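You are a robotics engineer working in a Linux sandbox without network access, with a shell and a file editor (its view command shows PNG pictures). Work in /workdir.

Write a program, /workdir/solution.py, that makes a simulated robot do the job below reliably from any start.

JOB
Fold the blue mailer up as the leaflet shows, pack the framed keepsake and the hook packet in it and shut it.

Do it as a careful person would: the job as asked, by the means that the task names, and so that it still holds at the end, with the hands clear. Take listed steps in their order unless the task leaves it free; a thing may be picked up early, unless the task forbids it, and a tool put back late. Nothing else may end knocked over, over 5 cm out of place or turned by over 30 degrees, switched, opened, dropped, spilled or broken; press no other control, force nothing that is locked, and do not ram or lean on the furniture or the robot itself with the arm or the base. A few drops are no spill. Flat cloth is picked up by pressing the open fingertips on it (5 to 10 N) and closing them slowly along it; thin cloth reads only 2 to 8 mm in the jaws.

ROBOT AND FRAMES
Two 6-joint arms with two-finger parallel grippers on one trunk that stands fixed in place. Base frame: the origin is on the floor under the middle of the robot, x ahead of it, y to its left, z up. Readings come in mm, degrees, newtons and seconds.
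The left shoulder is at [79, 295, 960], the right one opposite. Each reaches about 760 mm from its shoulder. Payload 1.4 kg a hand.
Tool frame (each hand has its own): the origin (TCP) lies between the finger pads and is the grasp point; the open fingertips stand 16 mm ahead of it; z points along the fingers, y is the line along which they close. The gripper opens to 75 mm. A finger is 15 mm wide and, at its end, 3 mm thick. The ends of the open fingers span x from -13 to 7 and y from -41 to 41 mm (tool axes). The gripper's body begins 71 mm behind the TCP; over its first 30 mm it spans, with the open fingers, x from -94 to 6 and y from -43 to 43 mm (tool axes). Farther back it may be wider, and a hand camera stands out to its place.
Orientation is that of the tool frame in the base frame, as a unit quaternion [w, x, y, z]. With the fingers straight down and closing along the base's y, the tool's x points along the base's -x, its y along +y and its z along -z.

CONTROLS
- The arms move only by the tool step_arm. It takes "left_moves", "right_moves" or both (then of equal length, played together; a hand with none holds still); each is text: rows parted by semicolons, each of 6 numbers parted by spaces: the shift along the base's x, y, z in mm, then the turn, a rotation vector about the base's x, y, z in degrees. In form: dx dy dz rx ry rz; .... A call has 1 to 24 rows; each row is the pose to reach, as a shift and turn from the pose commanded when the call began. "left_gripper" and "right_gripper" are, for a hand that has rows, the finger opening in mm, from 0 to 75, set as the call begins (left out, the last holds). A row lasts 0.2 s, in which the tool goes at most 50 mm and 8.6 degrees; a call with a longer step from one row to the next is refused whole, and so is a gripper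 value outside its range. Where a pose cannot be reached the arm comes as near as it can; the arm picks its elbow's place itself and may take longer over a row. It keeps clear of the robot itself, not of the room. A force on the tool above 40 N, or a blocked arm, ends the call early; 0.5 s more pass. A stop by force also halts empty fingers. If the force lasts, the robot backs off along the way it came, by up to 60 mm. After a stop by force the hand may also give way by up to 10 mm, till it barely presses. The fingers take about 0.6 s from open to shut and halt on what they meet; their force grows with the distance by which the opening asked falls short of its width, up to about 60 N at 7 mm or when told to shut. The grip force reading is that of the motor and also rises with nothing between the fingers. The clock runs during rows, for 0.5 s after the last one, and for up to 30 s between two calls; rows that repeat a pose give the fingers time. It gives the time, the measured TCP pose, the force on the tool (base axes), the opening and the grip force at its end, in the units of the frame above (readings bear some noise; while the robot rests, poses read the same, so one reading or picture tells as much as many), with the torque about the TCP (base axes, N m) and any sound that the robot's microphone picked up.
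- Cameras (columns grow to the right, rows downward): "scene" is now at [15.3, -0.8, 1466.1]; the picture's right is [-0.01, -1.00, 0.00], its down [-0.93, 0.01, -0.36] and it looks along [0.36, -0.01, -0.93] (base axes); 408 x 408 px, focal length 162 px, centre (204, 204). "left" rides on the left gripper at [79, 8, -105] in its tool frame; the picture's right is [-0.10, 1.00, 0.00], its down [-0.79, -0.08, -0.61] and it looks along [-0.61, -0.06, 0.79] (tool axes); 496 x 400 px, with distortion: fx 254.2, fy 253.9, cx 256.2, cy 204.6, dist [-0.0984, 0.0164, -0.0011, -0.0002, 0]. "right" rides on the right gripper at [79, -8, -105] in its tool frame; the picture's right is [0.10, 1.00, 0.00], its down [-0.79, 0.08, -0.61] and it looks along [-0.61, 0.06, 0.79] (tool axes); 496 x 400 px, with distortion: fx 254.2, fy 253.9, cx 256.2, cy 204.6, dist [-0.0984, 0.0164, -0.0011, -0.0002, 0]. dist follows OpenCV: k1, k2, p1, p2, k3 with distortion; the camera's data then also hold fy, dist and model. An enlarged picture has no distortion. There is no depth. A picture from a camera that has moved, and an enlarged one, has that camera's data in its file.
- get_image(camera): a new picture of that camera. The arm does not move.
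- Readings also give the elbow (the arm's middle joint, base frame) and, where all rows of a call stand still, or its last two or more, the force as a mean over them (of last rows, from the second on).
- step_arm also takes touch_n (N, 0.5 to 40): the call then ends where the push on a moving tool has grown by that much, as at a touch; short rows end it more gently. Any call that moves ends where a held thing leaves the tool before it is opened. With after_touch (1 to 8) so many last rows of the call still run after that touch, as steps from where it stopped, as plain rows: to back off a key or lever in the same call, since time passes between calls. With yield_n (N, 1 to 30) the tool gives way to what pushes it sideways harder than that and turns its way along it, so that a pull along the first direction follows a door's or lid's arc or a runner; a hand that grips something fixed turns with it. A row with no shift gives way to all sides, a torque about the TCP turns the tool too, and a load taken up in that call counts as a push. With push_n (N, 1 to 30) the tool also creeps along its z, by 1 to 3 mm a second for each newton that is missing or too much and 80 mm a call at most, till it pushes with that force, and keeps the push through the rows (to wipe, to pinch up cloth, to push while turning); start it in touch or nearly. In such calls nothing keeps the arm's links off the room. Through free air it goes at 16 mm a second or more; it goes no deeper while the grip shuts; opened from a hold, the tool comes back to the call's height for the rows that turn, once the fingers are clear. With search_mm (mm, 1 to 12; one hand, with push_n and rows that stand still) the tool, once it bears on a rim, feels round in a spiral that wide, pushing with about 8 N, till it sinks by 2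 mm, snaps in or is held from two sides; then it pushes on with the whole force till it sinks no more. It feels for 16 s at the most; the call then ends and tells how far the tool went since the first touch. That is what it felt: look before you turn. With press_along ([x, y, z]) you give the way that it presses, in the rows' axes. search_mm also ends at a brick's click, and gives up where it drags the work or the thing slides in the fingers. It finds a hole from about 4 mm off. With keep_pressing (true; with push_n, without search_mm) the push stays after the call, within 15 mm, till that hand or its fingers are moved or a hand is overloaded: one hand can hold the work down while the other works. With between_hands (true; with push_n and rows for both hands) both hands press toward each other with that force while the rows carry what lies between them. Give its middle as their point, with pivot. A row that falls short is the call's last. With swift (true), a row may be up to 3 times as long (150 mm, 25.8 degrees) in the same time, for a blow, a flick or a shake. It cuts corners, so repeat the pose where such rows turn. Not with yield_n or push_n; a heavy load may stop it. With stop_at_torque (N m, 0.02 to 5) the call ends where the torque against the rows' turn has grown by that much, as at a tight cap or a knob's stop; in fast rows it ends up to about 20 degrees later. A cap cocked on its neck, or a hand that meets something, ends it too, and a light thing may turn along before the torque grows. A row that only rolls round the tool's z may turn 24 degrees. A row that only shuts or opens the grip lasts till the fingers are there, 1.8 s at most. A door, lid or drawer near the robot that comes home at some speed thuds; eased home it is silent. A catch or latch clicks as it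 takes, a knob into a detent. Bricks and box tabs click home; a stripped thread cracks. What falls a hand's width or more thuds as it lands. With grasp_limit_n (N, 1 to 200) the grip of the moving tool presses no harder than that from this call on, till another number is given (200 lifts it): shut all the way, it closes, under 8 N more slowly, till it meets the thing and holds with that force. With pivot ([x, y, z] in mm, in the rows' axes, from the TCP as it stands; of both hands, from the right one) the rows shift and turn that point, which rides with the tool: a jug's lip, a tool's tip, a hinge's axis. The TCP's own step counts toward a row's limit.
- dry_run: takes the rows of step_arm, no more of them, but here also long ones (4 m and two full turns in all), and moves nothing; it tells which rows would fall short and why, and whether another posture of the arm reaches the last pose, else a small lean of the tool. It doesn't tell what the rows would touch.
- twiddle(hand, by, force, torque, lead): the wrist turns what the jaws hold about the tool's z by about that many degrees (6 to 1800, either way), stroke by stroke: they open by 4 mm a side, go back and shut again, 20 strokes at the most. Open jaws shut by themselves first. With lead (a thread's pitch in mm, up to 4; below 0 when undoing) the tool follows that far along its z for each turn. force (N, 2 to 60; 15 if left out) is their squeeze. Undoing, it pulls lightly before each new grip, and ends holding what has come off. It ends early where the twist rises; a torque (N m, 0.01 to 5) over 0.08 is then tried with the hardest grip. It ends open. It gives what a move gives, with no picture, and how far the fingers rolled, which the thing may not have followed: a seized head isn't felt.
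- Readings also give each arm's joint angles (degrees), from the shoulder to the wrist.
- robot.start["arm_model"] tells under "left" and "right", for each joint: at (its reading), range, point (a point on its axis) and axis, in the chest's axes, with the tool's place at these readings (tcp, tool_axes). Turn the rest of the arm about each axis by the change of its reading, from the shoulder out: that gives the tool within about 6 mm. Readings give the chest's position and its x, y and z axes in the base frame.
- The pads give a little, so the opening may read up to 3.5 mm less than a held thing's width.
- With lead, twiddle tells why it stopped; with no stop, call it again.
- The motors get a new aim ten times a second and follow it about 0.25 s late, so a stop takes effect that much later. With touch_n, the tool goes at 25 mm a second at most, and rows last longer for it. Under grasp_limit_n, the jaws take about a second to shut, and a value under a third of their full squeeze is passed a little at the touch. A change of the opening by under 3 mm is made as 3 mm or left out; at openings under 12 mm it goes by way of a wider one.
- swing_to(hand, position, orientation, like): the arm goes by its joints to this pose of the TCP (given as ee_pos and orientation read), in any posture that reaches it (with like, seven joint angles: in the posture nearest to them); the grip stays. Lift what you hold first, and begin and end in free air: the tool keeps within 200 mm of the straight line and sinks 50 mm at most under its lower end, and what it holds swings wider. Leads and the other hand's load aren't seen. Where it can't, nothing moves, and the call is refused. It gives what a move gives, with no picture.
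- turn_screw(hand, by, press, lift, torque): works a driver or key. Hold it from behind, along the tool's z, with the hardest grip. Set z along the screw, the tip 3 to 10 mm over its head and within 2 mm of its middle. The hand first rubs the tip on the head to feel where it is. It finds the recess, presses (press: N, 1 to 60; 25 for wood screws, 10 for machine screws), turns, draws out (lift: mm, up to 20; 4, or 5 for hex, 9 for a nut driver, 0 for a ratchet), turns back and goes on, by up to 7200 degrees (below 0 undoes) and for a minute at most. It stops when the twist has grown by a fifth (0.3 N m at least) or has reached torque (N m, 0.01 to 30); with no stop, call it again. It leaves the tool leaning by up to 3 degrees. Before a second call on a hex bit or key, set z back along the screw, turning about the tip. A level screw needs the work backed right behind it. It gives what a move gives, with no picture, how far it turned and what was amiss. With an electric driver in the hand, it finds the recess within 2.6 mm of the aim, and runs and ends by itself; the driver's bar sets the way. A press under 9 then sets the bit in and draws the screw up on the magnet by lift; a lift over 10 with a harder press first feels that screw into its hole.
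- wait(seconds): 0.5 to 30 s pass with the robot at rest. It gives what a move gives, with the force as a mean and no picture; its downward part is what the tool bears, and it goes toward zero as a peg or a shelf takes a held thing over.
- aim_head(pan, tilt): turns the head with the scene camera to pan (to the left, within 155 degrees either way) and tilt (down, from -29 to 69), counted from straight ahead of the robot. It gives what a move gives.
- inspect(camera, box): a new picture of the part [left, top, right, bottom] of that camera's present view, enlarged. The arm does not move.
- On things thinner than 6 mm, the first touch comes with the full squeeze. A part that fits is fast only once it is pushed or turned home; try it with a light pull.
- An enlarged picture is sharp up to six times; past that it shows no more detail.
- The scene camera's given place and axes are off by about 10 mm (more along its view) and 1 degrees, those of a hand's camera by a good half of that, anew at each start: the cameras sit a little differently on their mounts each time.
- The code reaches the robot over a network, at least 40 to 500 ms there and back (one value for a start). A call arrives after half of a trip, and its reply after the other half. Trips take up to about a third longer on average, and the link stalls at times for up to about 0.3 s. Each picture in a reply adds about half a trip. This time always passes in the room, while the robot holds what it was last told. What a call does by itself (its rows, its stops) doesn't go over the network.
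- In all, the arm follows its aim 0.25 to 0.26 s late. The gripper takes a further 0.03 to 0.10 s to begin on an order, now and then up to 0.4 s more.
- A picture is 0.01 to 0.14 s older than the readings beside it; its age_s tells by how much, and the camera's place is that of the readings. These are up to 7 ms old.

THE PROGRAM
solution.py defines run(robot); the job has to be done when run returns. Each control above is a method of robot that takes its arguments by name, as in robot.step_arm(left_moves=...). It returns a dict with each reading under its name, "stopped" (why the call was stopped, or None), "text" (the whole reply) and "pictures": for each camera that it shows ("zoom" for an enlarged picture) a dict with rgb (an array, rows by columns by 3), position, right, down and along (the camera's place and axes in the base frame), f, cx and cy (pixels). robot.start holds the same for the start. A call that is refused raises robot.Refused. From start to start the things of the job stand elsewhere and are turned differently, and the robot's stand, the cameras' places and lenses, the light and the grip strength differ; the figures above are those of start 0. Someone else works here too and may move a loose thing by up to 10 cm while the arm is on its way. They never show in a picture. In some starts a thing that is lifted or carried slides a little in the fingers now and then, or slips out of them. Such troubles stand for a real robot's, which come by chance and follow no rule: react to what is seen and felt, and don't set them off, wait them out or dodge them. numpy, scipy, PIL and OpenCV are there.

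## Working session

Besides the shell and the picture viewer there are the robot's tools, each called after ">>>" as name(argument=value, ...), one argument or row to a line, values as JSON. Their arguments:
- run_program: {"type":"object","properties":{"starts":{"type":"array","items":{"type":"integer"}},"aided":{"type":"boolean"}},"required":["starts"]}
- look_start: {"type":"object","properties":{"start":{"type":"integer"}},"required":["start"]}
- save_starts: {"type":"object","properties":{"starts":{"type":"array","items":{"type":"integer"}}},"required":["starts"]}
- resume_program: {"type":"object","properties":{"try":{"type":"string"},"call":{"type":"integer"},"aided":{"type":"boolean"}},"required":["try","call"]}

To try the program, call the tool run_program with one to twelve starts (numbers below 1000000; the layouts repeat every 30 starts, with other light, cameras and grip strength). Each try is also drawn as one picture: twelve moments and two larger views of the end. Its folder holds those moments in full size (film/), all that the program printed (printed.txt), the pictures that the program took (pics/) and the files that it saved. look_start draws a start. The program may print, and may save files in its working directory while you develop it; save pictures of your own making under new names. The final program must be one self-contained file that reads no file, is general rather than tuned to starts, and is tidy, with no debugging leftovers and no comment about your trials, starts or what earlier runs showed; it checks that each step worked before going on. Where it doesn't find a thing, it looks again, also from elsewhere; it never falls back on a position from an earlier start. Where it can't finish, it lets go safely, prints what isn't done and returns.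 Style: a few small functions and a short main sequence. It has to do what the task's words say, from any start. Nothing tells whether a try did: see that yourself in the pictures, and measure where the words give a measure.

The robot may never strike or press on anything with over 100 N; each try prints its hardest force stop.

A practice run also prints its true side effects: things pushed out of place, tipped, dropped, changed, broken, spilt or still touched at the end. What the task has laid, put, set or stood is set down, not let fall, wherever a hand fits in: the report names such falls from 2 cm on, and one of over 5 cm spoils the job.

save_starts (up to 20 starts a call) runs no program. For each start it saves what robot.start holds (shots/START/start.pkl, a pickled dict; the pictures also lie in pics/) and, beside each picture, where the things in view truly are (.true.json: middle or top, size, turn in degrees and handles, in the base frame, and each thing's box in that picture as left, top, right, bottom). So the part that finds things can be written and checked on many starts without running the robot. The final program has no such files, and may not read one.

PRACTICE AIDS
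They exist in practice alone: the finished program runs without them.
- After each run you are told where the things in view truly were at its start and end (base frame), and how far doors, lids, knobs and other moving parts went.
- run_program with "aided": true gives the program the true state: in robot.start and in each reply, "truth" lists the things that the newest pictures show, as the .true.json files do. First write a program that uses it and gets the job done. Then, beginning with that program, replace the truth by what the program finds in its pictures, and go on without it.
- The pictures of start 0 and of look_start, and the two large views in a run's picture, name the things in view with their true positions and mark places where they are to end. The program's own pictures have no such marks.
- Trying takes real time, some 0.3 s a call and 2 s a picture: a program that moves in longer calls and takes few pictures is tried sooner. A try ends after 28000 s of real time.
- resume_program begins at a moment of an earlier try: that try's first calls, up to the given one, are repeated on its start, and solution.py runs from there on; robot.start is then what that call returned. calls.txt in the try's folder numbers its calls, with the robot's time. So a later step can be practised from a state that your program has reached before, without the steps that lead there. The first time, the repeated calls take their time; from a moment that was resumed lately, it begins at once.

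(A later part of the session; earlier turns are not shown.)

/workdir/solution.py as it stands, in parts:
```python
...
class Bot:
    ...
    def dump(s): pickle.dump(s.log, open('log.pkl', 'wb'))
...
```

View /tmp/m.png

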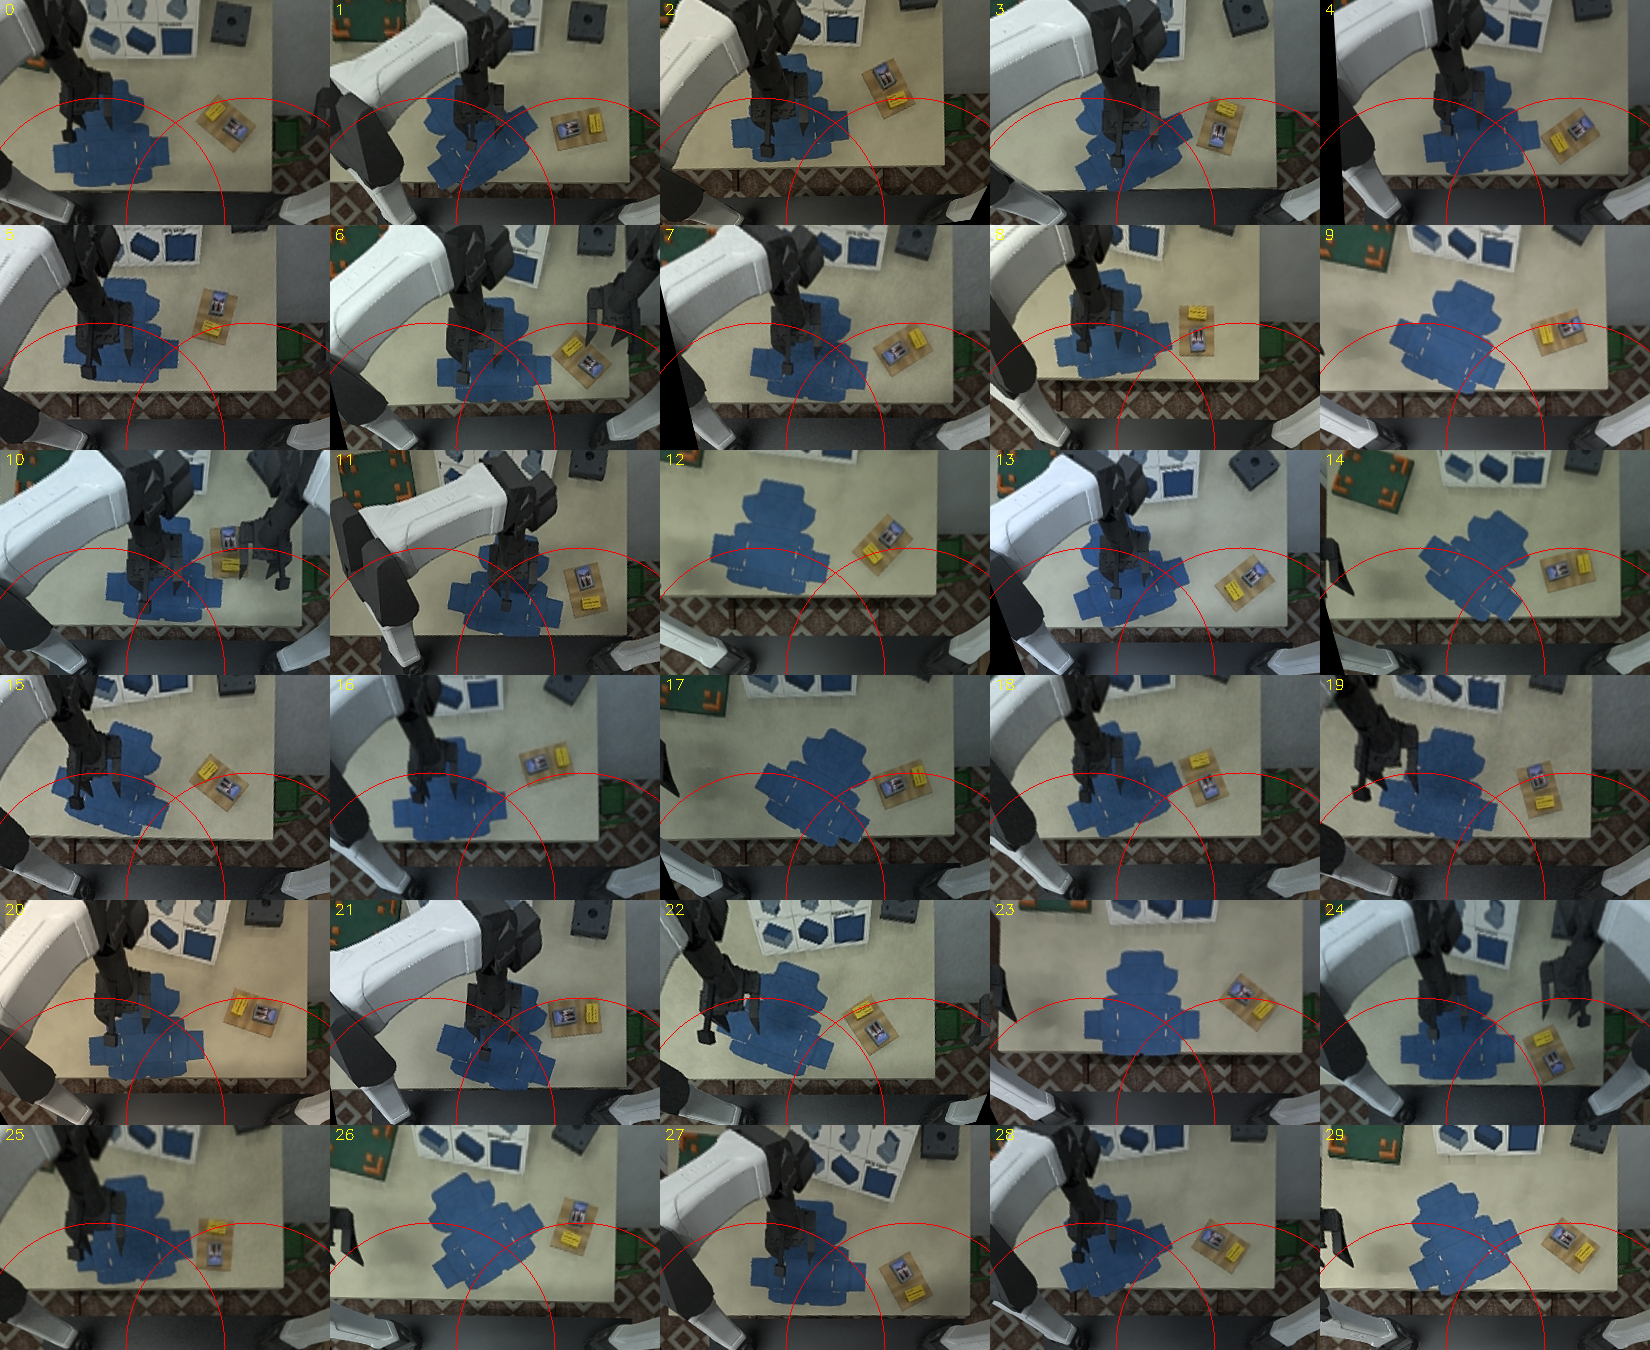

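```bash
cd /workdir/dev && cat > p0.py <<'E'
"""Fold the blue roll-end mailer, pack the keepsake and the hook packet, and shut the lid.

Lengths are in mm, angles in degrees, forces in N.  The mailer's own frame has its origin on the table under the middle
of the floor panel, u (x) toward the lid and v (y) to the left.
"""
import cv2
import numpy as np
from scipy import ndimage
from scipy.optimize import least_squares
from scipy.spatial.transform import Rotation

TABLE = 740.0
SIDES = {'left': 1, 'right': -1}
DOWN = np.diag([-1.0, 1.0, -1.0])
TIP = np.array([-1.0, 0.0, 16.0])


class GiveUp(Exception):
    """A step could not be completed."""


# ---------------------------------------------------------------- geometry

def rot(x=0.0, y=0.0, z=0.0):
    return cv2.Rodrigues(np.radians(np.array([x, y, z], float)))[0]


def turn_of(R):
    return Rotation.from_matrix(R).as_rotvec(degrees=True)


def pose(R=np.eye(3), p=(0, 0, 0)):
    T = np.eye(4)
    T[:3, :3], T[:3, 3] = R, p
    return T


def apply(T, points):
    return np.asarray(points, float) @ T[:3, :3].T + T[:3, 3]


def inv(T):
    return pose(T[:3, :3].T, -T[:3, :3].T @ T[:3, 3])


def about(point, axis, angle):
    R = rot(*np.multiply(axis, angle))
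    return pose(R, point - R @ point)


def flat_pose(x, y, yaw):
    return pose(rot(z=yaw), (x, y, TABLE))


def nudge(x):
    """A small pose change from three shifts and three turns."""
    return pose(rot(*x[3:6]), x[:3])


def square(R):
    U, _, V = np.linalg.svd(R)
    return U @ V


def unit(v):
    return np.asarray(v, float) / np.linalg.norm(v)


def sind(a):
    return np.sin(np.radians(a))


def cosd(a):
    return np.cos(np.radians(a))


def between(A, B, t):
    """The tool pose a share t of the way from A to B, with the fingertips on a straight line."""
    R = rot(*turn_of(B[:3, :3] @ A[:3, :3].T) * t) @ A[:3, :3]
    return pose(R, (1 - t) * apply(A, TIP) + t * apply(B, TIP) - R @ TIP)


def gap(A, B):
    """Distance of the fingertips and angle between two tool poses."""
    return np.linalg.norm(apply(A, TIP) - apply(B, TIP)), np.linalg.norm(turn_of(A[:3, :3] @ B[:3, :3].T))


def read_pose(reading, side):
    w, x, y, z = reading[side + '_orientation']
    return pose(Rotation.from_quat([x, y, z, w]).as_matrix(), reading[side + '_ee_pos'])

E
cat > p1.py <<'E'

# ---------------------------------------------------------------- arms

JOINTS = [0, 1, 3, 4, 5, 6]
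LINK_KG = np.array([0, 1.47, 0.98, 0.47, 0.4, 0.7])
SAG = np.array([0, 0.075, 0.05, 0.2, 0.15, 0])            # degrees per N m of weight
PLAY = np.array([0, 0, 0, 0.12, 0.08, 0.2])               # degrees, taken up by the weight
STIFFNESS = np.array([1.4, 1.4, 1.4, 0.19, 0.19, 0.19])   # N m per degree
FRICTION = np.array([0.25, 1.1, 0.8, 0.65, 0.65, 0.8])    # degrees by which a moving joint trails


class Arm:
    """Kinematics of one arm: as the motors report it, and as calibrated."""

    def __init__(self, start, side):
        model = start['arm_model'][side]
        chest = pose(square(np.array(start['chest axes']).T), start['chest position'])
        self.side = side
        self.zero = np.array(model['at'])[JOINTS]
        self.low, self.high = np.array(model['range'])[JOINTS].T
        self.points = apply(chest, np.array(model['point'])[JOINTS])
        self.axes = np.array([chest[:3, :3] @ unit(model['axis'][j]) for j in JOINTS])
        self.tool = chest @ pose(square(np.array(model['tool_axes']).T), model['tcp'])
        self.offset, self.stand, self.mount = np.zeros(6), np.eye(4), np.eye(4)
        self.friction, self.heading = FRICTION.copy(), np.zeros(6)
        self.q, self.command, self.goal, self.push = self.zero, self.tool, self.tool, np.zeros(3)
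        self.opening = start[side + '_opening']

    def chain(self, q):
        """Nominal tool pose, and a point on and the direction of each joint axis."""
        T, points, axes = np.eye(4), [], []
        for point, axis, angle in zip(self.points, self.axes, q - self.zero):
            points.append(apply(T, point))
            axes.append(T[:3, :3] @ axis)
            T = T @ about(point, axis, angle)
        return T @ self.tool, np.array(points), np.array(axes)

    def sag(self, q):
        T, p, axes = self.chain(q)
        centres = np.array([p[0], (p[1] + p[2]) / 2, (p[2] + p[3]) / 2, p[4], p[5], apply(T, (-40, 0, -85))])
        lever = np.array([LINK_KG[j:] @ (centres[j:] - p[j]) for j in range(6)])
        torque = (axes * np.cross(lever, (0, 0, -9.81e-3))).sum(1)
        return SAG * torque + PLAY * np.tanh(torque / [0.03, 0.03, 0.03, 0.03, 0.03, 0.002])

    def true(self, q=None):
        q = self.q if q is None else q
        return self.stand @ self.chain(q + self.offset + self.sag(q))[0]

    def jacobian(self, q):
        """Nominal tool pose; fingertip shift (mm) and tool turn (degrees) per degree of each joint."""
        T, points, axes = self.chain(q)
        return T, np.vstack([np.radians(np.cross(axes, apply(T, TIP) - points)).T, axes.T])

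    def nominal_joints(self, T, q, shift=0.0, margin=0.0):
        """Joint angles for a pose.  Out of reach, the fingertips keep their place and the orientation gives way."""
        low, high = self.low + margin, self.high - margin
        low[2] += 3 * margin
        weight = np.array([1, 1, 1, 0.15, 0.15, 0.15])
        q = np.clip(q, low, high)
        for _ in range(60):
            A, J = self.jacobian(q + shift)
            error = weight * np.r_[apply(T, TIP) - apply(A, TIP), turn_of(T[:3, :3] @ A[:3, :3].T)]
            J = weight[:, None] * J
            for _ in range(3):
                step = np.linalg.solve(J.T @ J + (2e-4 + 3e-3 * np.linalg.norm(error)) * np.eye(6), J.T @ error)
                stuck = ((q <= low) & (step < 0)) | ((q >= high) & (step > 0))
                if not stuck.any():
                    break
                J[:, stuck] = 0
            size = np.abs(step).max()
            q = np.clip(q + step * min(1, 15 / (size + 1e-9)), low, high)
            if size < 0.01:
                break
        return q

    def joints_for(self, T, q=None):
        """Motor angles that put the true tool at T."""
        q = self.q if q is None else q
        for _ in range(2):
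            q = self.nominal_joints(inv(self.stand) @ T, q, self.offset + self.sag(q), margin=3.0)
        return q

    def update(self, reading):
        self.q = self.nominal_joints(read_pose(reading, self.side), np.array(reading[self.side + '_joint angles'])[JOINTS])
        self.opening = reading[self.side + '_opening']

    def commands(self, path, push):
        """Poses to command so that the soft, sticky joints follow the path, pushing with a force at the fingertips."""
        q, last, out = self.q, self.q, []
        for T, force in zip(path, push):
            q = self.joints_for(T, q)
            give = np.degrees(self.jacobian(q)[1][:3].T @ force) / 1000 / STIFFNESS
            change = q + give - last
            moving = np.abs(change) > 0.08
            self.heading = np.where(moving, np.sign(change), self.heading)
            last = np.where(moving, q + give, last)
            out.append(self.chain(np.clip(q + give + self.heading * self.friction, self.low + 0.3, self.high - 0.3))[0])
        return out


class Rig:
    """The robot: both arms, the cameras and what is known of the mailer."""

    def __init__(self, robot):
        self.robot = robot
        self.reading = robot.start
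        self.arms = {side: Arm(robot.start, side) for side in SIDES}
        self.head_fix = np.eye(4)
        self.head_view = robot.start['pictures']['scene']
        self.box = None
        self.angles = {}

    def call(self, name, **arguments):
        reply = getattr(self.robot, name)(**arguments)
        if 'left_ee_pos' in reply:
            self.reading = reply
            for arm in self.arms.values():
                arm.update(reply)
        return reply

    def send(self, commands, **options):
        """Play commanded poses, split into rows of a length that is allowed."""
        rows = {side: [] for side in commands}
        last = {side: self.arms[side].command for side in commands}
        for step in zip(*commands.values()):
            step = dict(zip(commands, step))
            sizes = [max(np.linalg.norm(T[:3, 3] - last[s][:3, 3]) / 44, gap(T, last[s])[1] / 8) for s, T in step.items()]
            count = int(max(sizes)) + 1
            for side, T in step.items():
                rows[side] += [between(last[side], T, (i + 1) / count) for i in range(count)]
            last = step
        for first in range(0, len(rows[side]), 24):
            for side, poses in rows.items():
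                arm, poses = self.arms[side], poses[first:first + 24]
                moves = [np.r_[T[:3, 3] - arm.command[:3, 3], turn_of(T[:3, :3] @ arm.command[:3, :3].T)] for T in poses]
                options[side + '_moves'] = '; '.join(' '.join('%.3f' % x for x in move) for move in moves)
                arm.command = poses[-1]
            if self.call('step_arm', **options)['stopped']:
                for side in rows:
                    self.arms[side].command = read_pose(self.reading, side)
                return False
        return True

    def move(self, left=None, right=None, pace=20, grip=None, push=None, hold=0, **options):
        """Take one or both tools through true poses, by at most `pace` mm a row.

        grip and push map a side to its finger opening and to the force that it is to exert.
        """
        ways = {side: way if isinstance(way, list) else [way]
                for side, way in (('left', left), ('right', right)) if way is not None}
        for side, opening in (grip or {}).items():
            options[side + '_gripper'] = opening
            ways.setdefault(side, [self.arms[side].goal])
        legs = max(len(way) for way in ways.values())
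        ways = {side: [self.arms[side].goal] + way + way[-1:] * (legs - len(way)) for side, way in ways.items()}
        counts = [int(max(max(d / pace, a / pace * 5) for d, a in (gap(w[i], w[i + 1]) for w in ways.values()))) + 1
                  for i in range(legs)]
        commands = {}
        for side, way in ways.items():
            arm = self.arms[side]
            path = [between(way[i], way[i + 1], (k + 1) / n) for i, n in enumerate(counts) for k in range(n)]
            force = np.array((push or {}).get(side, np.zeros(3)), float)
            commands[side] = arm.commands(path, [force] * len(path))
            commands[side] += commands[side][-1:] * hold
            arm.goal, arm.push = way[-1], force
        return self.send(commands, **options)

    def swing(self, pace=7, **targets):
        """Go to joint angles in free air."""
        count = int(max(np.abs(q - self.arms[side].q).max() for side, q in targets.items()) / pace) + 1
        commands = {}
        for side, q in targets.items():
            arm = self.arms[side]
            arm.heading = np.sign(q - arm.q)
            commands[side] = [arm.chain(arm.q + (q - arm.q) * (i + 1) / count + arm.heading * arm.friction)[0]
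                              for i in range(count)]
            arm.goal = arm.true(q)
        return self.send(commands)

E
cat > p2.py <<'E'

# ---------------------------------------------------------------- the mailer

CARD = 2.8


def mirrored(half):
    """Close an outline given for the left half of the blank."""
    return half + [(u, -v) for u, v in reversed(half)]


def blank_panels():
    """name -> (parent panel, point on the crease, crease axis, outline in the flat blank)."""
    notch = [(-121.5 + 10.5 * cosd(a), 10.5 * sind(a)) for a in (15, 45, 90)]
    corner = [(276.5 + 20 * sind(a), 67 + 20 * cosd(a)) for a in (0, 30, 60, 90)]
    panels = {'floor': (None, (0, 0), (0, 0), mirrored([(-61.5, 103.2), (61.5, 103.2)])),
              'front': ('floor', (-61.5, 0), (0, 1), mirrored(notch + [(-121.5, 100), (-61.5, 100)])),
              'back': ('floor', (61.5, 0), (0, -1), mirrored([(61.5, 100), (122.5, 100)])),
              'lid': ('back', (122.5, 0), (0, -1), mirrored([(122.5, 92), (242.5, 92)])),
              'tuck': ('lid', (242.5, 0), (0, -1), mirrored([(242.5, 87)] + corner))}
    ear = [(64, 100), (64, 152), (68.5, 157), (103.5, 157), (118, 131), (119.5, 100)]
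    wing = [(124.5, 92), (126, 101), (134, 114), (147, 126), (175, 143.5), (217, 143.5), (235.5, 92)]
    paired = {'front ear': ('front', 100, [(-u, v) for u, v in ear]),
              'back ear': ('back', 100, ear),
              'outer': ('floor', 103.2, [(-62, 103.2), (-62, 164.3), (62, 164.3), (62, 103.2)]),
              'rim': ('outer', 164.3, [(-58, 164.3), (-58, 171), (58, 171), (58, 164.3)]),
              'inner': ('rim', 171, [(-58, 171), (-55, 229.8), (55, 229.8), (58, 171)]),
              'wing': ('lid', 92, wing)}
    for side, s in SIDES.items():
        for name, (parent, at, outline) in paired.items():
            parent = f'{side} {parent}' if parent in paired else parent
            panels[f'{side} {name}'] = (parent, (0, s * at), (s, 0), [(u, s * v) for u, v in outline])
    return panels


PANELS = blank_panels()
SLOTS = [[(t * u, s * v) for u, v in ((19, 94.5), (45, 94.5), (45, 99), (19, 99))] for s in (1, -1) for t in (1, -1)]


def panel_frames(box, angles):
    """name -> transform from flat-blank coordinates (z = 0 in the middle of the card) to the base frame."""
    frames = {}
    for name, (parent, at, axis, _) in PANELS.items():
        if parent is None:
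            frames[name] = box @ pose(p=(0, 0, CARD / 2))
        else:
            frames[name] = frames[parent] @ about(np.array([*at, 0.0]), (*axis, 0), angles.get(name, 0))
    return frames


def blank_mask(per_mm, reach=340, yaw=0):
    """The flat blank drawn from above, rows along x and columns along y, the floor panel in the middle."""
    mask = np.zeros((int(2 * reach * per_mm),) * 2, np.uint8)
    for outline, value in [(panel[3], 1) for panel in PANELS.values()] + [(slot, 0) for slot in SLOTS]:
        points = (np.array(outline) @ rot(z=yaw)[:2, :2].T + reach) * per_mm
        cv2.fillPoly(mask, [np.round(points[:, ::-1] * 16).astype(np.int32)], value, shift=4)
    return mask


def outline_field():
    """A function that gives the signed distance of points from the flat blank's outline."""
    mask = blank_mask(4)
    field = ((ndimage.distance_transform_edt(1 - mask) - ndimage.distance_transform_edt(mask)) / 4 + 0.12).astype(np.float32)
    return lambda p: ndimage.map_coordinates(field, (p[:, :2].T + 340) * 4, order=1, mode='nearest', output=float)

E
cat > p3.py <<'E'

# ---------------------------------------------------------------- cameras

class View:
    """A picture with its lens and the camera's pose."""

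    def __init__(self, picture):
        self.rgb = picture['rgb']
        self.K = np.array([[picture['f'], 0, picture['cx']], [0, picture.get('fy', picture['f']), picture['cy']], [0, 0, 1]])
        self.dist = np.array(picture.get('dist', np.zeros(5)), float)
        self.pose = pose(square(np.array([picture['right'], picture['down'], picture['along']]).T), picture['position'])

    def project(self, points, camera=None):
        """Pixel coordinates, with whole numbers at the middle of pixels."""
        p = apply(inv(self.pose if camera is None else camera), points)
        xy = p[..., :2] / np.maximum(p[..., 2:], 5)
        r2 = np.minimum((xy ** 2).sum(-1, keepdims=True), 3)
        xy = xy * (1 + self.dist[0] * r2 + self.dist[1] * r2 ** 2)
        return xy * self.K.diagonal()[:2] + self.K[:2, 2] - 0.5

    def rays(self, pixels):
        """Directions in the camera's own axes, of length one along its view."""
        xy = cv2.undistortPointsIter(np.reshape(np.add(pixels, 0.5), (-1, 1, 2)), self.K, self.dist * [1, 1, 0, 0, 0],
                                     None, None, (3, 30, 1e-9))
        return np.c_[xy.reshape(-1, 2), np.ones(len(xy))]

    def from_above(self, corner, size, per_mm, z):
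        """The picture laid onto a level plane, rows along x and columns along y."""
        x, y = np.meshgrid(*(corner[i] + np.arange(int(size[i] * per_mm)) / per_mm for i in (0, 1)), indexing='ij')
        pixels = self.project(np.dstack([x, y, np.full_like(x, z)])).astype(np.float32)
        return cv2.remap(self.rgb, pixels, None, cv2.INTER_LINEAR)


def on_plane(camera, rays, z):
    """Where rays meet the level plane at z, and how far that is along the view."""
    directions = rays @ camera[:3, :3].T
    depth = (z - camera[2, 3]) / np.minimum(directions[:, 2], -0.05)
    return camera[:3, 3] + depth[:, None] * directions, depth


def head_view(rig, around=None, radius=200):
    """A picture of the scene camera, enlarged round a point if one is given."""
    if around is None:
        rig.head_view = rig.call('get_image', camera='scene')['pictures']['scene']
        view = View(rig.head_view)
    else:
        whole = View(rig.head_view)
        half = np.clip(whole.K[0, 0] * radius / apply(inv(whole.pose), around)[2], 34, 200)
        x, y = np.clip(whole.project(around), half, whole.rgb.shape[0] - half)
        box = [int(round(c)) for c in (x - half, y - half, x + half, y + half)]
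        view = View(rig.call('inspect', camera='scene', box=box)['pictures']['zoom'])
    view.pose = view.pose @ rig.head_fix
    return view


def hand_view(rig, side):
    """A picture of a hand's camera, posed by the calibrated arm."""
    arm = rig.arms[side]
    view = View(rig.call('get_image', camera=side)['pictures'][side])
    view.q, view.seat = arm.q, inv(read_pose(rig.reading, side)) @ view.pose
    view.pose = arm.true() @ view.seat @ arm.mount
    return view


def blue_mask(rgb):
    smooth = cv2.GaussianBlur(rgb.astype(np.float32), (0, 0), 0.7)
    red, blue = smooth[..., 0], smooth[..., 2]
    return ((blue - red) / (blue + red + 10) > 0.22).astype(np.uint8)


def blank_edge(view):
    """Rays to the border of the largest blue patch, where it meets something lighter."""
    smooth = cv2.GaussianBlur(view.rgb.astype(np.float32), (0, 0), 0.7)
    count, labels, stats, _ = cv2.connectedComponentsWithStats(blue_mask(view.rgb))
    if count < 2:
        return np.zeros((0, 3))
    patch = (labels == 1 + np.argmax(stats[1:, 4])).astype(np.uint8)
    points = np.vstack([c[:, 0] for c in cv2.findContours(patch, cv2.RETR_LIST, cv2.CHAIN_APPROX_NONE)[0]])[::3]
    soft = cv2.GaussianBlur(patch.astype(np.float32), (0, 0), 2)
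    normals = -np.dstack([cv2.Sobel(soft, -1, 1, 0), cv2.Sobel(soft, -1, 0, 1)])[points[:, 1], points[:, 0]]
    strength = np.linalg.norm(normals, axis=1)
    keep = (strength > 0.9) & (points > 6).all(1) & (points < np.array(patch.shape[::-1]) - 7).all(1)
    if not keep.any():
        return np.zeros((0, 3))
    points, normals = points[keep], normals[keep] / strength[keep, None]
    steps = np.arange(-5, 6.01, 0.25)
    across = cv2.remap(smooth, (points[:, None] + steps[:, None] * normals[:, None]).astype(np.float32), None, cv2.INTER_LINEAR)
    blueness = across[..., 2] - across[..., 0]
    first = np.argmax(blueness < 0.5 * blueness[:, :4].mean(1, keepdims=True), axis=1)
    keep = (first > 4) & (across[:, -1, 0] > 1.8 * across[:, 0, 0])
    if not keep.any():
        return np.zeros((0, 3))
    return view.rays((points + (steps[first] - 0.125)[:, None] * normals)[keep])


def find_blank(rig):
    """Rough pose of the flat blank from the whole scene picture, or None."""
    corner, per_mm = np.array([-200, -800]), 0.2
    blue = blue_mask(head_view(rig).from_above(corner, (1400, 1700), per_mm, TABLE)).astype(np.float32)
    best = (0.7, None)
    for yaw in range(-180, 180, 3):
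        mask = blank_mask(per_mm, yaw=yaw)
        ring = cv2.dilate(mask, np.ones((7, 7), np.uint8)) - mask
        _, score, _, (column, row) = cv2.minMaxLoc(cv2.matchTemplate(blue, mask - ring.astype(np.float32), cv2.TM_CCORR))
        if score / mask.sum() > best[0]:
            best = (score / mask.sum(), (*(corner + 340 + np.array([row, column]) / per_mm), yaw))
    return best[1]


def finger_points(views):
    """Rays to the two open fingertips, which stay dark in all of a hand's pictures, with their places on the tool."""
    light = np.max([view.rgb.max(2) for view in views], axis=0).astype(np.float32)
    found = []
    for point in ((6.9, -38.6, 16), (6.9, 38.6, 16)):
        x, y = np.round(views[0].project(point, views[0].seat)).astype(int) - 35
        window = cv2.resize(light[y:y + 70, x:x + 70], None, fx=4, fy=4, interpolation=cv2.INTER_CUBIC)
        level = (np.percentile(window, 3) + np.percentile(window[:40], 30)) / 2
        _, labels, stats, _ = cv2.connectedComponentsWithStats((window < level).astype(np.uint8))
        finger = 1 + np.argmax(stats[1:, 4])
        top = stats[finger, 1]
        if 2 < top < 250:
            column = np.nonzero(labels[top + 8] == finger)[0].mean() + 0.5
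            found.append((views[0].rays([x + column / 4 - 0.5, y + top / 4 - 0.5])[0], np.array(point)))
    return found


# ---------------------------------------------------------------- calibration

def park(rig, *sides):
    """Swing arms out of the scene camera's way."""
    rig.swing(**{side: np.array([-40.0, 10, 105, 60, 90, -20]) for side in sides or SIDES})


def viewing_joints(arm, box, count=9):
    """Postures that show the blank to the hand's camera from well-spread directions, in a short order."""
    s, rng, found = SIDES[arm.side], np.random.default_rng(0), []
    for _ in range(1500):
        q = rng.uniform([-10, 5, 30, -40, 50, -70], [65, 75, 135, 70, 130, 100])
        T = arm.true(q)
        camera, along = apply(inv(box) @ T, (79, 0, -105)), (inv(box) @ T)[:3, :3] @ (-0.61, 0, 0.79)
        spot = camera - along * camera[2] / min(along[2], -0.01)
        if (820 < T[2, 3] < 910 and T[2, 2] < -0.5 and along[2] < -0.45 and 150 < camera[2] < 290 and s * T[1, 3] > -120
                and apply(inv(box), T[:3, 3])[0] < 190 and abs(spot[0] - 60) < 150 and abs(spot[1]) < 170):
            found.append(q)
    if len(found) < count:
        raise GiveUp(f'the {arm.side} hand cannot get a view of the mailer')
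    found, chosen = np.array(found), [found[0]]
    while len(chosen) < count:
        chosen.append(found[np.argmax(np.min([np.linalg.norm((found - q) * [2, 2, 1, 1, 1.5, 0.7], axis=1) for q in chosen], 0))])
    order = [arm.q]
    while chosen:
        order.append(chosen.pop(int(np.argmin([np.abs(q - order[-1]).max() for q in chosen]))))
    return order[1:]


def fit_calibration(rig, place, hand_views, scene_view):
    """Fit joint offsets, camera mounts and the blank's pose to the blank's outline.  Returns the share that fits."""
    distance = outline_field()
    edges = {view: blank_edge(view) for view in [scene_view] + sum(hand_views.values(), [])}
    bent = {view: view.q + rig.arms[side].sag(view.q) for side, views in hand_views.items() for view in views}
    fingers = {side: finger_points(views) for side, views in hand_views.items()}
    arm_spread = [1.0, 2, 2, 2.5, 2.5, 2.5] + [6, 6, 9, 0.6, 0.6, 0.6] + [1.5, 1.5, 0.7, 0.4, 0.4]
    spread = np.array([30, 30, 3] + [10, 10, 20, 1, 1, 1] + arm_spread * 2)

    def unpack(x):
        for arm, part in zip(rig.arms.values(), x[9:].reshape(2, -1)):
            arm.offset, arm.mount = part[:6], nudge(part[6:12])
            arm.stand = pose(p=part[12:15]) @ about(arm.points[0], (*part[15:], 0), 1)
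        rig.box, rig.head_fix = flat_pose(*(place + x[:3])), nudge(x[3:9])

    def misfit(view, camera):
        points, depth = on_plane(inv(rig.box) @ camera, edges[view], CARD)
        return distance(points) / depth * view.K[0, 0]

    def residuals(x):
        unpack(x)
        parts = [misfit(scene_view, scene_view.pose @ rig.head_fix)]
        for side, views in hand_views.items():
            arm = rig.arms[side]
            parts += [misfit(v, arm.stand @ arm.chain(bent[v] + arm.offset)[0] @ v.seat @ arm.mount) for v in views]
            for ray, point in fingers[side]:
                seen = apply(inv(views[0].seat @ arm.mount), point)
                parts.append(np.tile(254 * (seen / seen[2] - ray)[:2], 25))
        return np.concatenate(parts + [np.tile(x / spread, 9)])

    x = np.zeros(len(spread))
    for scale in (20, 6, 2, 1):
        fit = least_squares(residuals, x, loss='cauchy', f_scale=scale, x_scale=spread, max_nfev=12)
        x = fit.x
    unpack(x)
    return np.mean(np.abs(fit.fun) < 2)


def calibrate(rig):
    """Find the blank and, with it as the pattern, learn where the hands and cameras truly are."""
    for arm in rig.arms.values():
        arm.command = arm.goal = read_pose(rig.reading, arm.side)
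    rig.move(grip={'left': 75, 'right': 75})
    park(rig)
    for pan, tilt in ((5, 62), (25, 55), (-20, 55), (5, 62)):
        rig.call('aim_head', pan=pan, tilt=tilt)
        rig.head_fix = np.eye(4)
        place = find_blank(rig)
        if place is None:
            continue
        box, views = flat_pose(*place), {}
        for side, arm in rig.arms.items():
            views[side] = []
            for q in viewing_joints(arm, box):
                rig.swing(**{side: q})
                rig.call('wait', seconds=0.5)
                views[side].append(hand_view(rig, side))
            park(rig, side)
        if fit_calibration(rig, np.array(place), views, head_view(rig, apply(box, (80, 0, 0)), 300)) > 0.8:
            return
    raise GiveUp('the flat mailer was not found')

E
cat > dev.py <<'E'

# ======== development aids
import pickle, sys, time, os
np.set_printoptions(precision=1, suppress=True, linewidth=170)
class Tee:
    def __init__(s): s.f = open('out.txt', 'w')
    def write(s, x): s.f.write(x); s.f.flush()
    def flush(s): pass
NAMES = {'front wall': 'front', 'back wall': 'back', 'lid': 'lid', 'tuck flap': 'tuck'}
for _s in SIDES:
    NAMES.update({f'{_s} {a}': f'{_s} {b}' for a, b in (('front ear', 'front ear'), ('back ear', 'back ear'), ('outer wall', 'outer'), ('wall top', 'rim'), ('inner wall', 'inner'), ('lid wing', 'wing'))})
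SHORT = {n: {'front': 'F', 'back': 'B', 'lid': 'L', 'tuck': 'T'}.get(n) or ''.join(w[0] for w in n.split()) for n in NAMES.values()}
class Dev:
    n = 0; true = {}; truebox = None; things = {}; log = []; fresh = set(); views = []
_call = Rig.call
def dcall(self, name, **kw):
    r = _call(self, name, **kw); Dev.n += 1
    if r.get('stopped'): print('   STOP', Dev.n, r['stopped'])
    elif name == 'step_arm':
        extra = [l for l in r['text'].split('\n') if l and not l.startswith(('t:', 'left_', 'right_', 'chest', 'head pan', 'left joints allow', 'right joints allow'))]
        if extra: print('   NOTE', Dev.n, ' | '.join(extra)[:250])
    if r.get('truth'):
        Dev.fresh = set(); A = []; Q = []
        for t in r['truth']:
            n = t['name'].replace('blue mailer ', ''); Dev.things[n] = t
            if n in NAMES:
                Dev.true[NAMES[n]] = t['now']; Dev.fresh.add(NAMES[n])
        m = Dev.things.get('blue mailer')
        if m: Dev.truebox = flat_pose(*m['centre'][:2], m['yaw'] + 90)
    Dev.log.append((Dev.n, name, kw, {k: v for k, v in r.items() if k != 'pictures'}, {s: (a.q.copy(), a.command.copy(), a.goal.copy()) for s, a in self.arms.items()}))
    return r
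Rig.call = dcall
def place_of(T): return np.r_[T[:2, 3], np.degrees(np.arctan2(T[1, 0], T[0, 0]))]
def show(rig, tag='', *sides):
    m = Dev.things.get('blue mailer')
    s = '#%d %s | ' % (Dev.n, tag)
    if m:
        d = place_of(inv(rig.box) @ Dev.truebox)
        if np.abs(d).max() > 1.5: s += 'd(%d %d %d) ' % tuple(np.round(d))
        if m['tilt'] or m['centre'][2] > 742: s += 'tilt %d z %d ' % (m['tilt'], m['centre'][2] - 741)
        s += ' '.join('%s=%d%s' % (SHORT[n], round(a), '' if n in Dev.fresh else '?') for n in PANELS for a in [Dev.true.get(n, 0)] if abs(a) >= 1.5)
    for h in sides:
        a = rig.arms[h]; Bi = inv(rig.box)
        s += ' | %s %s e%s F%s o%.0f' % (h[0], apply(Bi @ a.true(), TIP), apply(Bi @ a.true(), TIP) - apply(Bi @ a.goal, TIP), np.round(Bi[:3, :3] @ rig.reading[h + '_ft_force']).astype(int), a.opening)
    print(s)
def snap(rig, name, cam='scene', at=(30, 0, 30), radius=190):
    v = head_view(rig, apply(rig.box, at), radius) if cam == 'scene' else hand_view(rig, cam)
    cv2.imwrite(name + '.png', v.rgb[:, :, ::-1])
    pickle.dump((v.__dict__, rig.box, dict(Dev.true), Dev.truebox, {s: (a.true(), a.opening, a.q) for s, a in rig.arms.items()}), open(name + '.pkl', 'wb'))
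    return v
def checkpoint(rig, name):
    rig.call('wait', seconds=0.5)
    st = {k: v for k, v in rig.__dict__.items() if k not in ('robot', 'arms', 'reading')}
    pickle.dump((st, {s: a.__dict__ for s, a in rig.arms.items()}, Dev.n, Dev.true, Dev.things), open(f'ck_{name}.pkl', 'wb'))
    print('== checkpoint', name, 'call', Dev.n, 't', rig.reading['t'])
def restore(robot, path):
    st, arms, Dev.n, Dev.true, Dev.things = pickle.load(open('/workdir/runs/' + path, 'rb'))
    rig = Rig.__new__(Rig); rig.__dict__.update(st); rig.robot = robot; rig.reading = robot.start; rig.arms = {}
    for s, d in arms.items():
        a = Arm.__new__(Arm); a.__dict__.update(d); rig.arms[s] = a
    m = Dev.things.get('blue mailer')
    if m: Dev.truebox = flat_pose(*m['centre'][:2], m['yaw'] + 90)
    return rig
def run(robot):
    sys.stdout = Tee(); t = time.time()
    try: main(robot)
    except Exception:
        import traceback; traceback.print_exc(file=sys.stdout)
    finally:
        pickle.dump(Dev.log, open('log.pkl', 'wb')); print('real %.0f s' % (time.time() - t))
def tool(rig, p, R, at=TIP): return rig.box @ pose(R, np.asarray(p, float) - R @ np.asarray(at, float))
E
cat > mk.sh <<'E'
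#!/bin/bash
cd /workdir/dev; cat p[0-9].py dev.py "$@" > ../solution.py; python3 -m py_compile ../solution.py
E
cat > last.sh <<'E'
#!/bin/bash
# print out.txt of the newest run(s)
cd /workdir/runs; n=$(ls -d * | tail -1 | cut -d_ -f1); for d in ${n}_*; do echo "--- $d"; cat $d/out.txt; done; ln -sfn /workdir/runs/$(ls -d * | tail -1) /workdir/dev/last
E
chmod +x last.sh
cat > e5.py <<'E'
def main(robot):
    rig=Rig(robot)
    global fit_calibration
    f=fit_calibration
    def g(*a):
        t=time.time(); r=f(*a); print('fit',r,time.time()-t); return r
    fit_calibration=g
    calibrate(rig)
    show(rig,'cal'); print(place_of(rig.box),place_of(Dev.truebox), rig.head_fix[:3,3],turn_of(rig.head_fix[:3,:3]))
    for a in rig.arms.values(): print(a.offset,a.mount[:3,3],turn_of(a.mount[:3,:3]),turn_of(a.stand[:3,:3]))
    checkpoint(rig,'cal')
    for h,s in SIDES.items():
        R=rot(x=-10*s)@DOWN
        rig.move(**{h:tool(rig,(0,s*150,60),R)},grip={h:0},pace=40); show(rig,'',h)
        for p in [(0,150,20),(0,150,15),(10,150,15),(10,140,15),(0,140,15),(0,140,20),(-40,100,10)]:
            rig.move(**{h:tool(rig,(p[0],s*p[1],p[2]),R)}); show(rig,'',h)
        for z in (3,):
            for f in (2,6,12):
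                rig.move(**{h:tool(rig,(-40,s*100,z),R)},push={h:(0,0,-f)}); show(rig,'push %d'%f,h)
        rig.move(**{h:tool(rig,(-40,s*100,100),R)}); park(rig,h)
E
./mk.sh e5.py
```

```text
(no output)
```

>>> run_program(
  starts=[6],
  aided=true,
)

```text
start 6: the program ran to its end; ended at 136 s after 90 calls; force stops 0; side effects: none; picture: runs/009_start6/film.png
truly, at the start (base frame, mm): blue mailer middle [372.0, 51.0, 741.0], turned -91.0 degrees; framed keepsake middle [372.0, -333.0, 754.0], turned 138.0 degrees; blue mailer inside top [376.0, 51.0, 743.0], turned -91.0 degrees; hook packet middle [447.0, -260.0, 754.0], turned 129.0 degrees; goods board middle [404.0, -302.0, 743.0], turned 134.0 degrees; blue mailer right inner wall middle [369.0, -150.0, 741.0], turned to 0.0 degrees (shut 90.0, open 0.0); blue mailer front wall middle [280.0, 52.0, 741.0], turned to 0.0 degrees (shut 90.0, open 0.0); blue mailer right wall top middle [370.0, -117.0, 741.0], turned to 0.0 degrees (shut 90.0, open 0.0); blue mailer left front ear middle [283.0, 179.0, 741.0], turned to -0.0 degrees (shut 90.0, open 0.0); blue mailer right outer wall middle [370.0, -83.0, 741.0], turned to 0.0 degrees (shut 90.0, open 0.0); blue mailer right front ear middle [280.0, -75.0, 741.0], turned to -0.0 degrees (shut 90.0, open 0.0); blue mailer left outer wall middle [373.0, 185.0, 741.0], turned to 0.0 degrees (shut 90.0, open 0.0); blue mailer right back ear middle [461.0, -78.0, 741.0], turned to 0.0 degrees (shut 90.0, open 0.0); blue mailer left wall top middle [374.0, 219.0, 741.0], turned to 0.0 degrees (shut 90.0, open 0.0); blue mailer back wall middle [464.0, 50.0, 741.0], turned to -0.0 degrees (shut 90.0, open 0.0); blue mailer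 left inner wall middle [374.0, 252.0, 741.0], turned to 0.0 degrees (shut 90.0, open 0.0)
truly, at the end (base frame, mm): blue mailer middle [372.0, 51.0, 742.0], turned -91.0 degrees; framed keepsake middle [372.0, -333.0, 754.0], turned 138.0 degrees; blue mailer inside top [376.0, 51.0, 743.0], turned -91.0 degrees; hook packet middle [447.0, -260.0, 754.0], turned 129.0 degrees; goods board middle [404.0, -302.0, 743.0], turned 134.0 degrees; blue mailer left inner wall middle [374.0, 252.0, 742.0], turned to 0.0 degrees (shut 90.0, open 0.0); blue mailer left wall top middle [374.0, 219.0, 742.0], turned to 0.0 degrees (shut 90.0, open 0.0); blue mailer left front ear middle [283.0, 179.0, 742.0], turned to 0.0 degrees (shut 90.0, open 0.0); blue mailer left outer wall middle [373.0, 185.0, 742.0], turned to -0.0 degrees (shut 90.0, open 0.0); blue mailer right inner wall middle [369.0, -150.0, 742.0], turned to 0.0 degrees (shut 90.0, open 0.0); blue mailer left back ear middle [464.0, 177.0, 742.0], turned to 0.0 degrees (shut 90.0, open 0.0); blue mailer right wall top middle [370.0, -117.0, 742.0], turned to 0.0 degrees (shut 90.0, open 0.0)
truly, parts that move: blue mailer right inner wall turns from 90 (shut) to 0 (open) degrees: 0 at the start, 0 to 0 on the way, 0 at the end; blue mailer front wall turns from 90 (shut) to 0 (open) degrees: 0 at the start, 0 to 0 on the way, 0 at the end; blue mailer right wall top turns from 90 (shut) to 0 (open) degrees: 0 at the start, 0 to 0 on the way, 0 at the end; blue mailer left front ear turns from 90 (shut) to 0 (open) degrees: -0 at the start, -0 to -0 on the way, 0 at the end; blue mailer right outer wall turns from 90 (shut) to 0 (open) degrees: 0 at the start, 0 to 0 on the way, -0 at the end; blue mailer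 right front ear turns from 90 (shut) to 0 (open) degrees: -0 at the start, -0 to -0 on the way, 0 at the end; blue mailer left outer wall turns from 90 (shut) to 0 (open) degrees: 0 at the start, 0 to 0 on the way, -0 at the end; blue mailer right back ear turns from 90 (shut) to 0 (open) degrees: 0 at the start, 0 to 0 on the way, 0 at the end
```

```bash
/workdir/dev/last.sh
```

```text
--- 009_start6
fit 0.9427895981087471 5.4179370403289795
#63 cal | d(2 -4 -1) 
[369.7  55.    0.3] [372.  51.  -1.] [-0.5  0.  -7.6] [-0.  -0.5  0.9]
[-0.7 -1.5  1.   0.8  0.9 -3.4] [ 1.9  1.7 -1.3] [-0.   0.7  0.1] [ 0. -1.  0.]
[ 0.5 -1.2  0.1 -1.2 -1.6 -1.1] [-0.5 -2.9 -2.8] [-0.5 -0.3 -0.1] [-0.3 -0.4  0. ]
== checkpoint cal call 64 t 103.6
#65  | d(2 -4 -1)  | l [ -1.5 149.8  57.4] e[-1.5 -0.2 -2.6] F[-5  0  0] o0
#66  | d(2 -4 -1)  | l [ -4.  150.7  19.5] e[-4.   0.7 -0.5] F[0 0 3] o0
#67  | d(2 -4 -1)  | l [ -1.1 150.6  14.2] e[-1.1  0.6 -0.8] F[ 0 -1  2] o0
#68  | d(2 -4 -1)  | l [ 11.4 149.7  15.3] e[ 1.4 -0.3  0.3] F[-5 -1  2] o0
#69  | d(2 -4 -1)  | l [  8.3 141.6  15.8] e[-1.7  1.6  0.8] F[-5  1  1] o0
#70  | d(2 -4 -1)  | l [ -5.5 142.4  11. ] e[-5.5  2.4 -4. ] F[ 6  1 -4] o0
#71  | d(2 -4 -1)  | l [ -1.4 140.5  18.5] e[-1.4  0.5 -1.5] F[ 1  1 -3] o0
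#72  | d(2 -4 -1)  | l [-44.9 103.5   7.4] e[-4.9  3.5 -2.6] F[ 5 -1 -3] o0
#73 push 2 | d(2 -4 -1)  | l [-42.2 103.5   1.7] e[-2.2  3.5 -1.3] F[0 1 8] o0
#74 push 6 | d(2 -4 -1)  | l [-42.1 104.1   1. ] e[-2.1  4.1 -2. ] F[-1  0 10] o0
#75 push 12 | d(2 -4 -1)  | l [-42.1 104.7   0.3] e[-2.1  4.7 -2.7] F[ 2  1 16] o0
#78  | d(2 -4 -1)  | r [   0.7 -149.4   59.7] e[ 0.7  0.6 -0.3] F[-4 -1  0] o0
#79  | d(2 -4 -1)  | r [  -3.  -152.3   19.8] e[-3.  -2.3 -0.2] F[-1  1  2] o0
#80  | d(2 -4 -1)  | r [  -2.1 -150.    14.7] e[-2.1 -0.  -0.3] F[-2 -1  3] o0
#81  | d(2 -4 -1)  | r [  11.4 -150.    16.4] e[1.4 0.  1.4] F[-4 -2  2] o0
#82  | d(2 -4 -1)  | r [  10.8 -140.4   16.8] e[ 0.8 -0.4  1.8] F[-5 -4  2] o0
#83  | d(2 -4 -1)  | r [  -6.1 -144.     9.7] e[-6.1 -4.  -5.3] F[ 5  2 -3] o0
#84  | d(2 -4 -1)  | r [  -0.7 -141.4   17.3] e[-0.7 -1.4 -2.7] F[ 0  0 -4] o0
#85  | d(2 -4 -1)  | r [ -44.7 -102.4    5.7] e[-4.7 -2.4 -4.3] F[ 6  3 -2] o0
#86 push 2 | d(2 -4 -1)  | r [ -41.5 -102.5    4.1] e[-1.5 -2.5  1.1] F[0 0 6] o0
#87 push 6 | d(2 -4 -1)  | r [ -42.5 -102.2    3.4] e[-2.5 -2.2  0.4] F[-1 -1 10] o0
#88 push 12 | d(2 -4 -1)  | r [ -41.4 -103.9    3.2] e[-1.4 -3.9  0.2] F[ 1  1 17] o0
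real 106 s
```

```bash
cd /workdir/dev; cat > lib.py <<'E'
import glob
exec(''.join(open(f).read() for f in sorted(glob.glob('/workdir/dev/p[0-9].py')))+open('/workdir/dev/dev.py').read())
def start(s): return pickle.load(open(f'/workdir/shots/{s%30}/start.pkl','rb'))
E
cat > /tmp/a.py <<'E'
exec(open('/workdir/dev/lib.py').read())
np.set_printoptions(precision=2)
log=pickle.load(open('/workdir/runs/009_start6/log.pkl','rb'))
for h in ('right',):
    a=Arm(start(6),h); qp=None
    for n,name,kw,r,st in log:
        q,c,g=st[h]
        if h+'_moves' in kw or (name=='wait' and 35<n<45):
            qc=a.nominal_joints(c,q)
            if qp is not None: print(n,name[:4],'lag',qc-q,'moved',np.round(q-qp,1))
        qp=q
E
python3 /tmp/a.py
```

```text
2 step lag [-0.33 -1.14  0.75 -0.84  0.45 -1.15] moved [-43.6  -2.8   8.8 -10.4   0.9 -23.1]
35 step lag [-0.07  1.33 -1.01 -0.9  -0.79 -1.23] moved [ 63.3  28.5 -17.4 -24.3  -8.6 -43.4]
36 wait lag [-0.18  1.24 -0.74 -1.   -0.69 -0.7 ] moved [ 0.1  0.1 -0.3  0.1 -0.1 -0.5]
38 step lag [ 0.02  1.75 -1.82  1.96  2.56  1.9 ] moved [18.3  1.3 -9.2 18.  38.7 29.6]
39 wait lag [-0.02  1.59 -1.7   1.25  0.95  0.77] moved [ 0.   0.2 -0.1  0.7  1.6  1.1]
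41 step lag [-0.23  1.59 -1.41  1.59  1.64 -1.27] moved [ 19.8  16.9 -28.6  13.    4.  -12.4]
42 wait lag [-0.29  1.47 -1.04  0.57  1.18 -0.75] moved [ 0.1  0.1 -0.4  1.   0.5 -0.5]
44 step lag [-0.47 -1.21  0.99 -1.3  -1.53  1.03] moved [-25.9 -51.6  67.8 -28.8 -46.3  57.1]
47 step lag [ 0.36  0.97  0.24 -0.85  1.59 -1.35] moved [ 24.2   7.5  11.6 -19.4  27.9 -20.9]
50 step lag [-0.36  1.69 -1.77  1.45 -1.37  1.14] moved [-11.3  23.3 -41.8  19.6 -28.6  38.5]
53 step lag [-0.19 -1.31  0.21  1.05 -0.79  0.8 ] moved [-29.2  -2.6   3.5   6.8  -0.   14.9]
56 step lag [ 0.27 -1.12  0.85 -2.37 -1.98  1.51] moved [ 10.1 -22.   41.7 -20.4 -26.8  17. ]
59 step lag [ 0.33  1.57 -1.55  1.34  1.02 -1.06] moved [ 11.   43.3 -87.6  42.2  26.  -36.3]
62 step lag [-0.16 -1.11  0.59 -0.4   0.64 -1.01] moved [-80.3 -44.7  60.2  -6.3  12.8 -44.5]
78 step lag [ 0.08  1.14 -0.85 -0.35 -0.86  1.02] moved [ 65.8  25.   -6.6 -16.7  -7.8  47.1]
79 step lag [-0.12  1.13  0.59 -1.21 -0.6   0.82] moved [-0.3  4.8  2.7 -6.4 -0.3  0.3]
80 step lag [ 0.11  1.2   0.51 -0.7  -0.72  0.51] moved [ 0.3  0.6  0.3 -1.4  0.1  0.3]
81 step lag [-0.18  1.49 -1.08  1.04 -0.71 -0.94] moved [-0.8  1.3 -3.   1.  -0.  -0.8]
82 step lag [ 0.36  1.1  -0.3  -0.03 -0.64  0.87] moved [ 1.2  1.1 -2.1  1.5  0.   1.1]
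83 step lag [ 0.42 -1.89  0.55 -1.31 -0.6   0.57] moved [ 0.6 -0.8  3.7 -1.5  0.   0.9]
84 step lag [ 0.43 -1.63 -0.64  0.49 -0.56 -0.76] moved [-0.  -0.9 -0.6  0.4 -0.  -0.3]
85 step lag [ 0.13 -1.65  0.46 -0.75  0.76  1.27] moved [ 8.3 -1.3  5.7 -5.2  0.7  7.7]
86 step lag [-0.15  1.97  0.68 -1.16  0.95  0.7 ] moved [-0.2  0.1  0.3 -1.   0.3  0.5]
87 step lag [ 0.08  2.92  1.1  -1.39  1.7  -0.94] moved [ 0.3  0.   0.1 -0.1  0.3 -0.1]
88 step lag [-0.15  4.37  1.85 -1.9   3.15 -1.09] moved [-0.3  0.   0.   0.1  0.1 -0.1]
89 step lag [-0.25 -0.84 -0.83  1.13 -0.77 -0.76] moved [ -0.  -11.2  -7.6  17.6  -0.4  -0.1]
90 step lag [ 0.23 -1.08  0.64  0.78  0.48 -1.32] moved [-75.2 -18.8   7.1  12.    7.3 -56.1]
```

```bash
cd /workdir/dev && cat > e6.py <<'E'
def main(robot):
    rig=restore(robot,'009_start6/ck_cal.pkl')
    RL=DOWN; RR=rot(y=-8)@rot(z=90)@DOWN
    rig.move(left=[tool(rig,(0,50,150),RL),tool(rig,(0,50,15),RL)],right=[tool(rig,(-160,-60,150),RR)],grip={'right':0},pace=40)
    rig.move(left=tool(rig,(0,50,3),RL),push={'left':(0,0,-8)}); show(rig,'press','left')
    rig.move(left=tool(rig,(-30,50,3),RL),push={'left':(-3,0,-8)},pace=8); show(rig,'drag','left')
    rig.box=rig.box@pose(p=(place_of(inv(rig.box)@Dev.truebox)[0]-2,0,0))
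    rig.move(left=tool(rig,(20,70,30),RL),grip={'left':0})
    rig.move(left=tool(rig,(35,70,3),rot(x=-25)@DOWN));rig.move(left=rig.arms['left'].goal,push={'left':(0,0,-10)}); show(rig,'hold','left')
    P=lambda u,z:tool(rig,(u,-40,z),RR)
    rig.move(right=[P(-140,-8)],pace=30)
    rig.move(right=P(-124,-8),push={'right':(4,0,0)}); show(rig,'edge','right')
    for a in (15,30,45,60):
        rig.move(right=P(-61.5-63*cosd(a),60*sind(a)-6),push={'right':(4*cosd(a),0,0)},pace=8); show(rig,a,'right')
    rig.move(right=P(-140,50)); show(rig,'rel'); rig.call('wait',seconds=5); show(rig,'5s')
    for a in (90,110,130,150,170):
        rig.move(right=[P(-130,15),P(-100,22)])
        rig.move(right=[P(-61.5-45*cosd(c)-4*sind(c),45*sind(c)-4*cosd(c)) for c in range(50,a+1,20)],pace=10)
        show(rig,a,'right'); snap(rig,f's{a}')
        rig.move(right=[P(-61.5-45*cosd(a)-25,80),P(-140,80)]); show(rig,'rel'); rig.call('wait',seconds=5); show(rig,'5s')
    rig.call('wait',seconds=30); show(rig,'30s');rig.call('wait',seconds=30); show(rig,'30s'); snap(rig,'send')
E
./mk.sh e6.py
```

```text
(no output)
```

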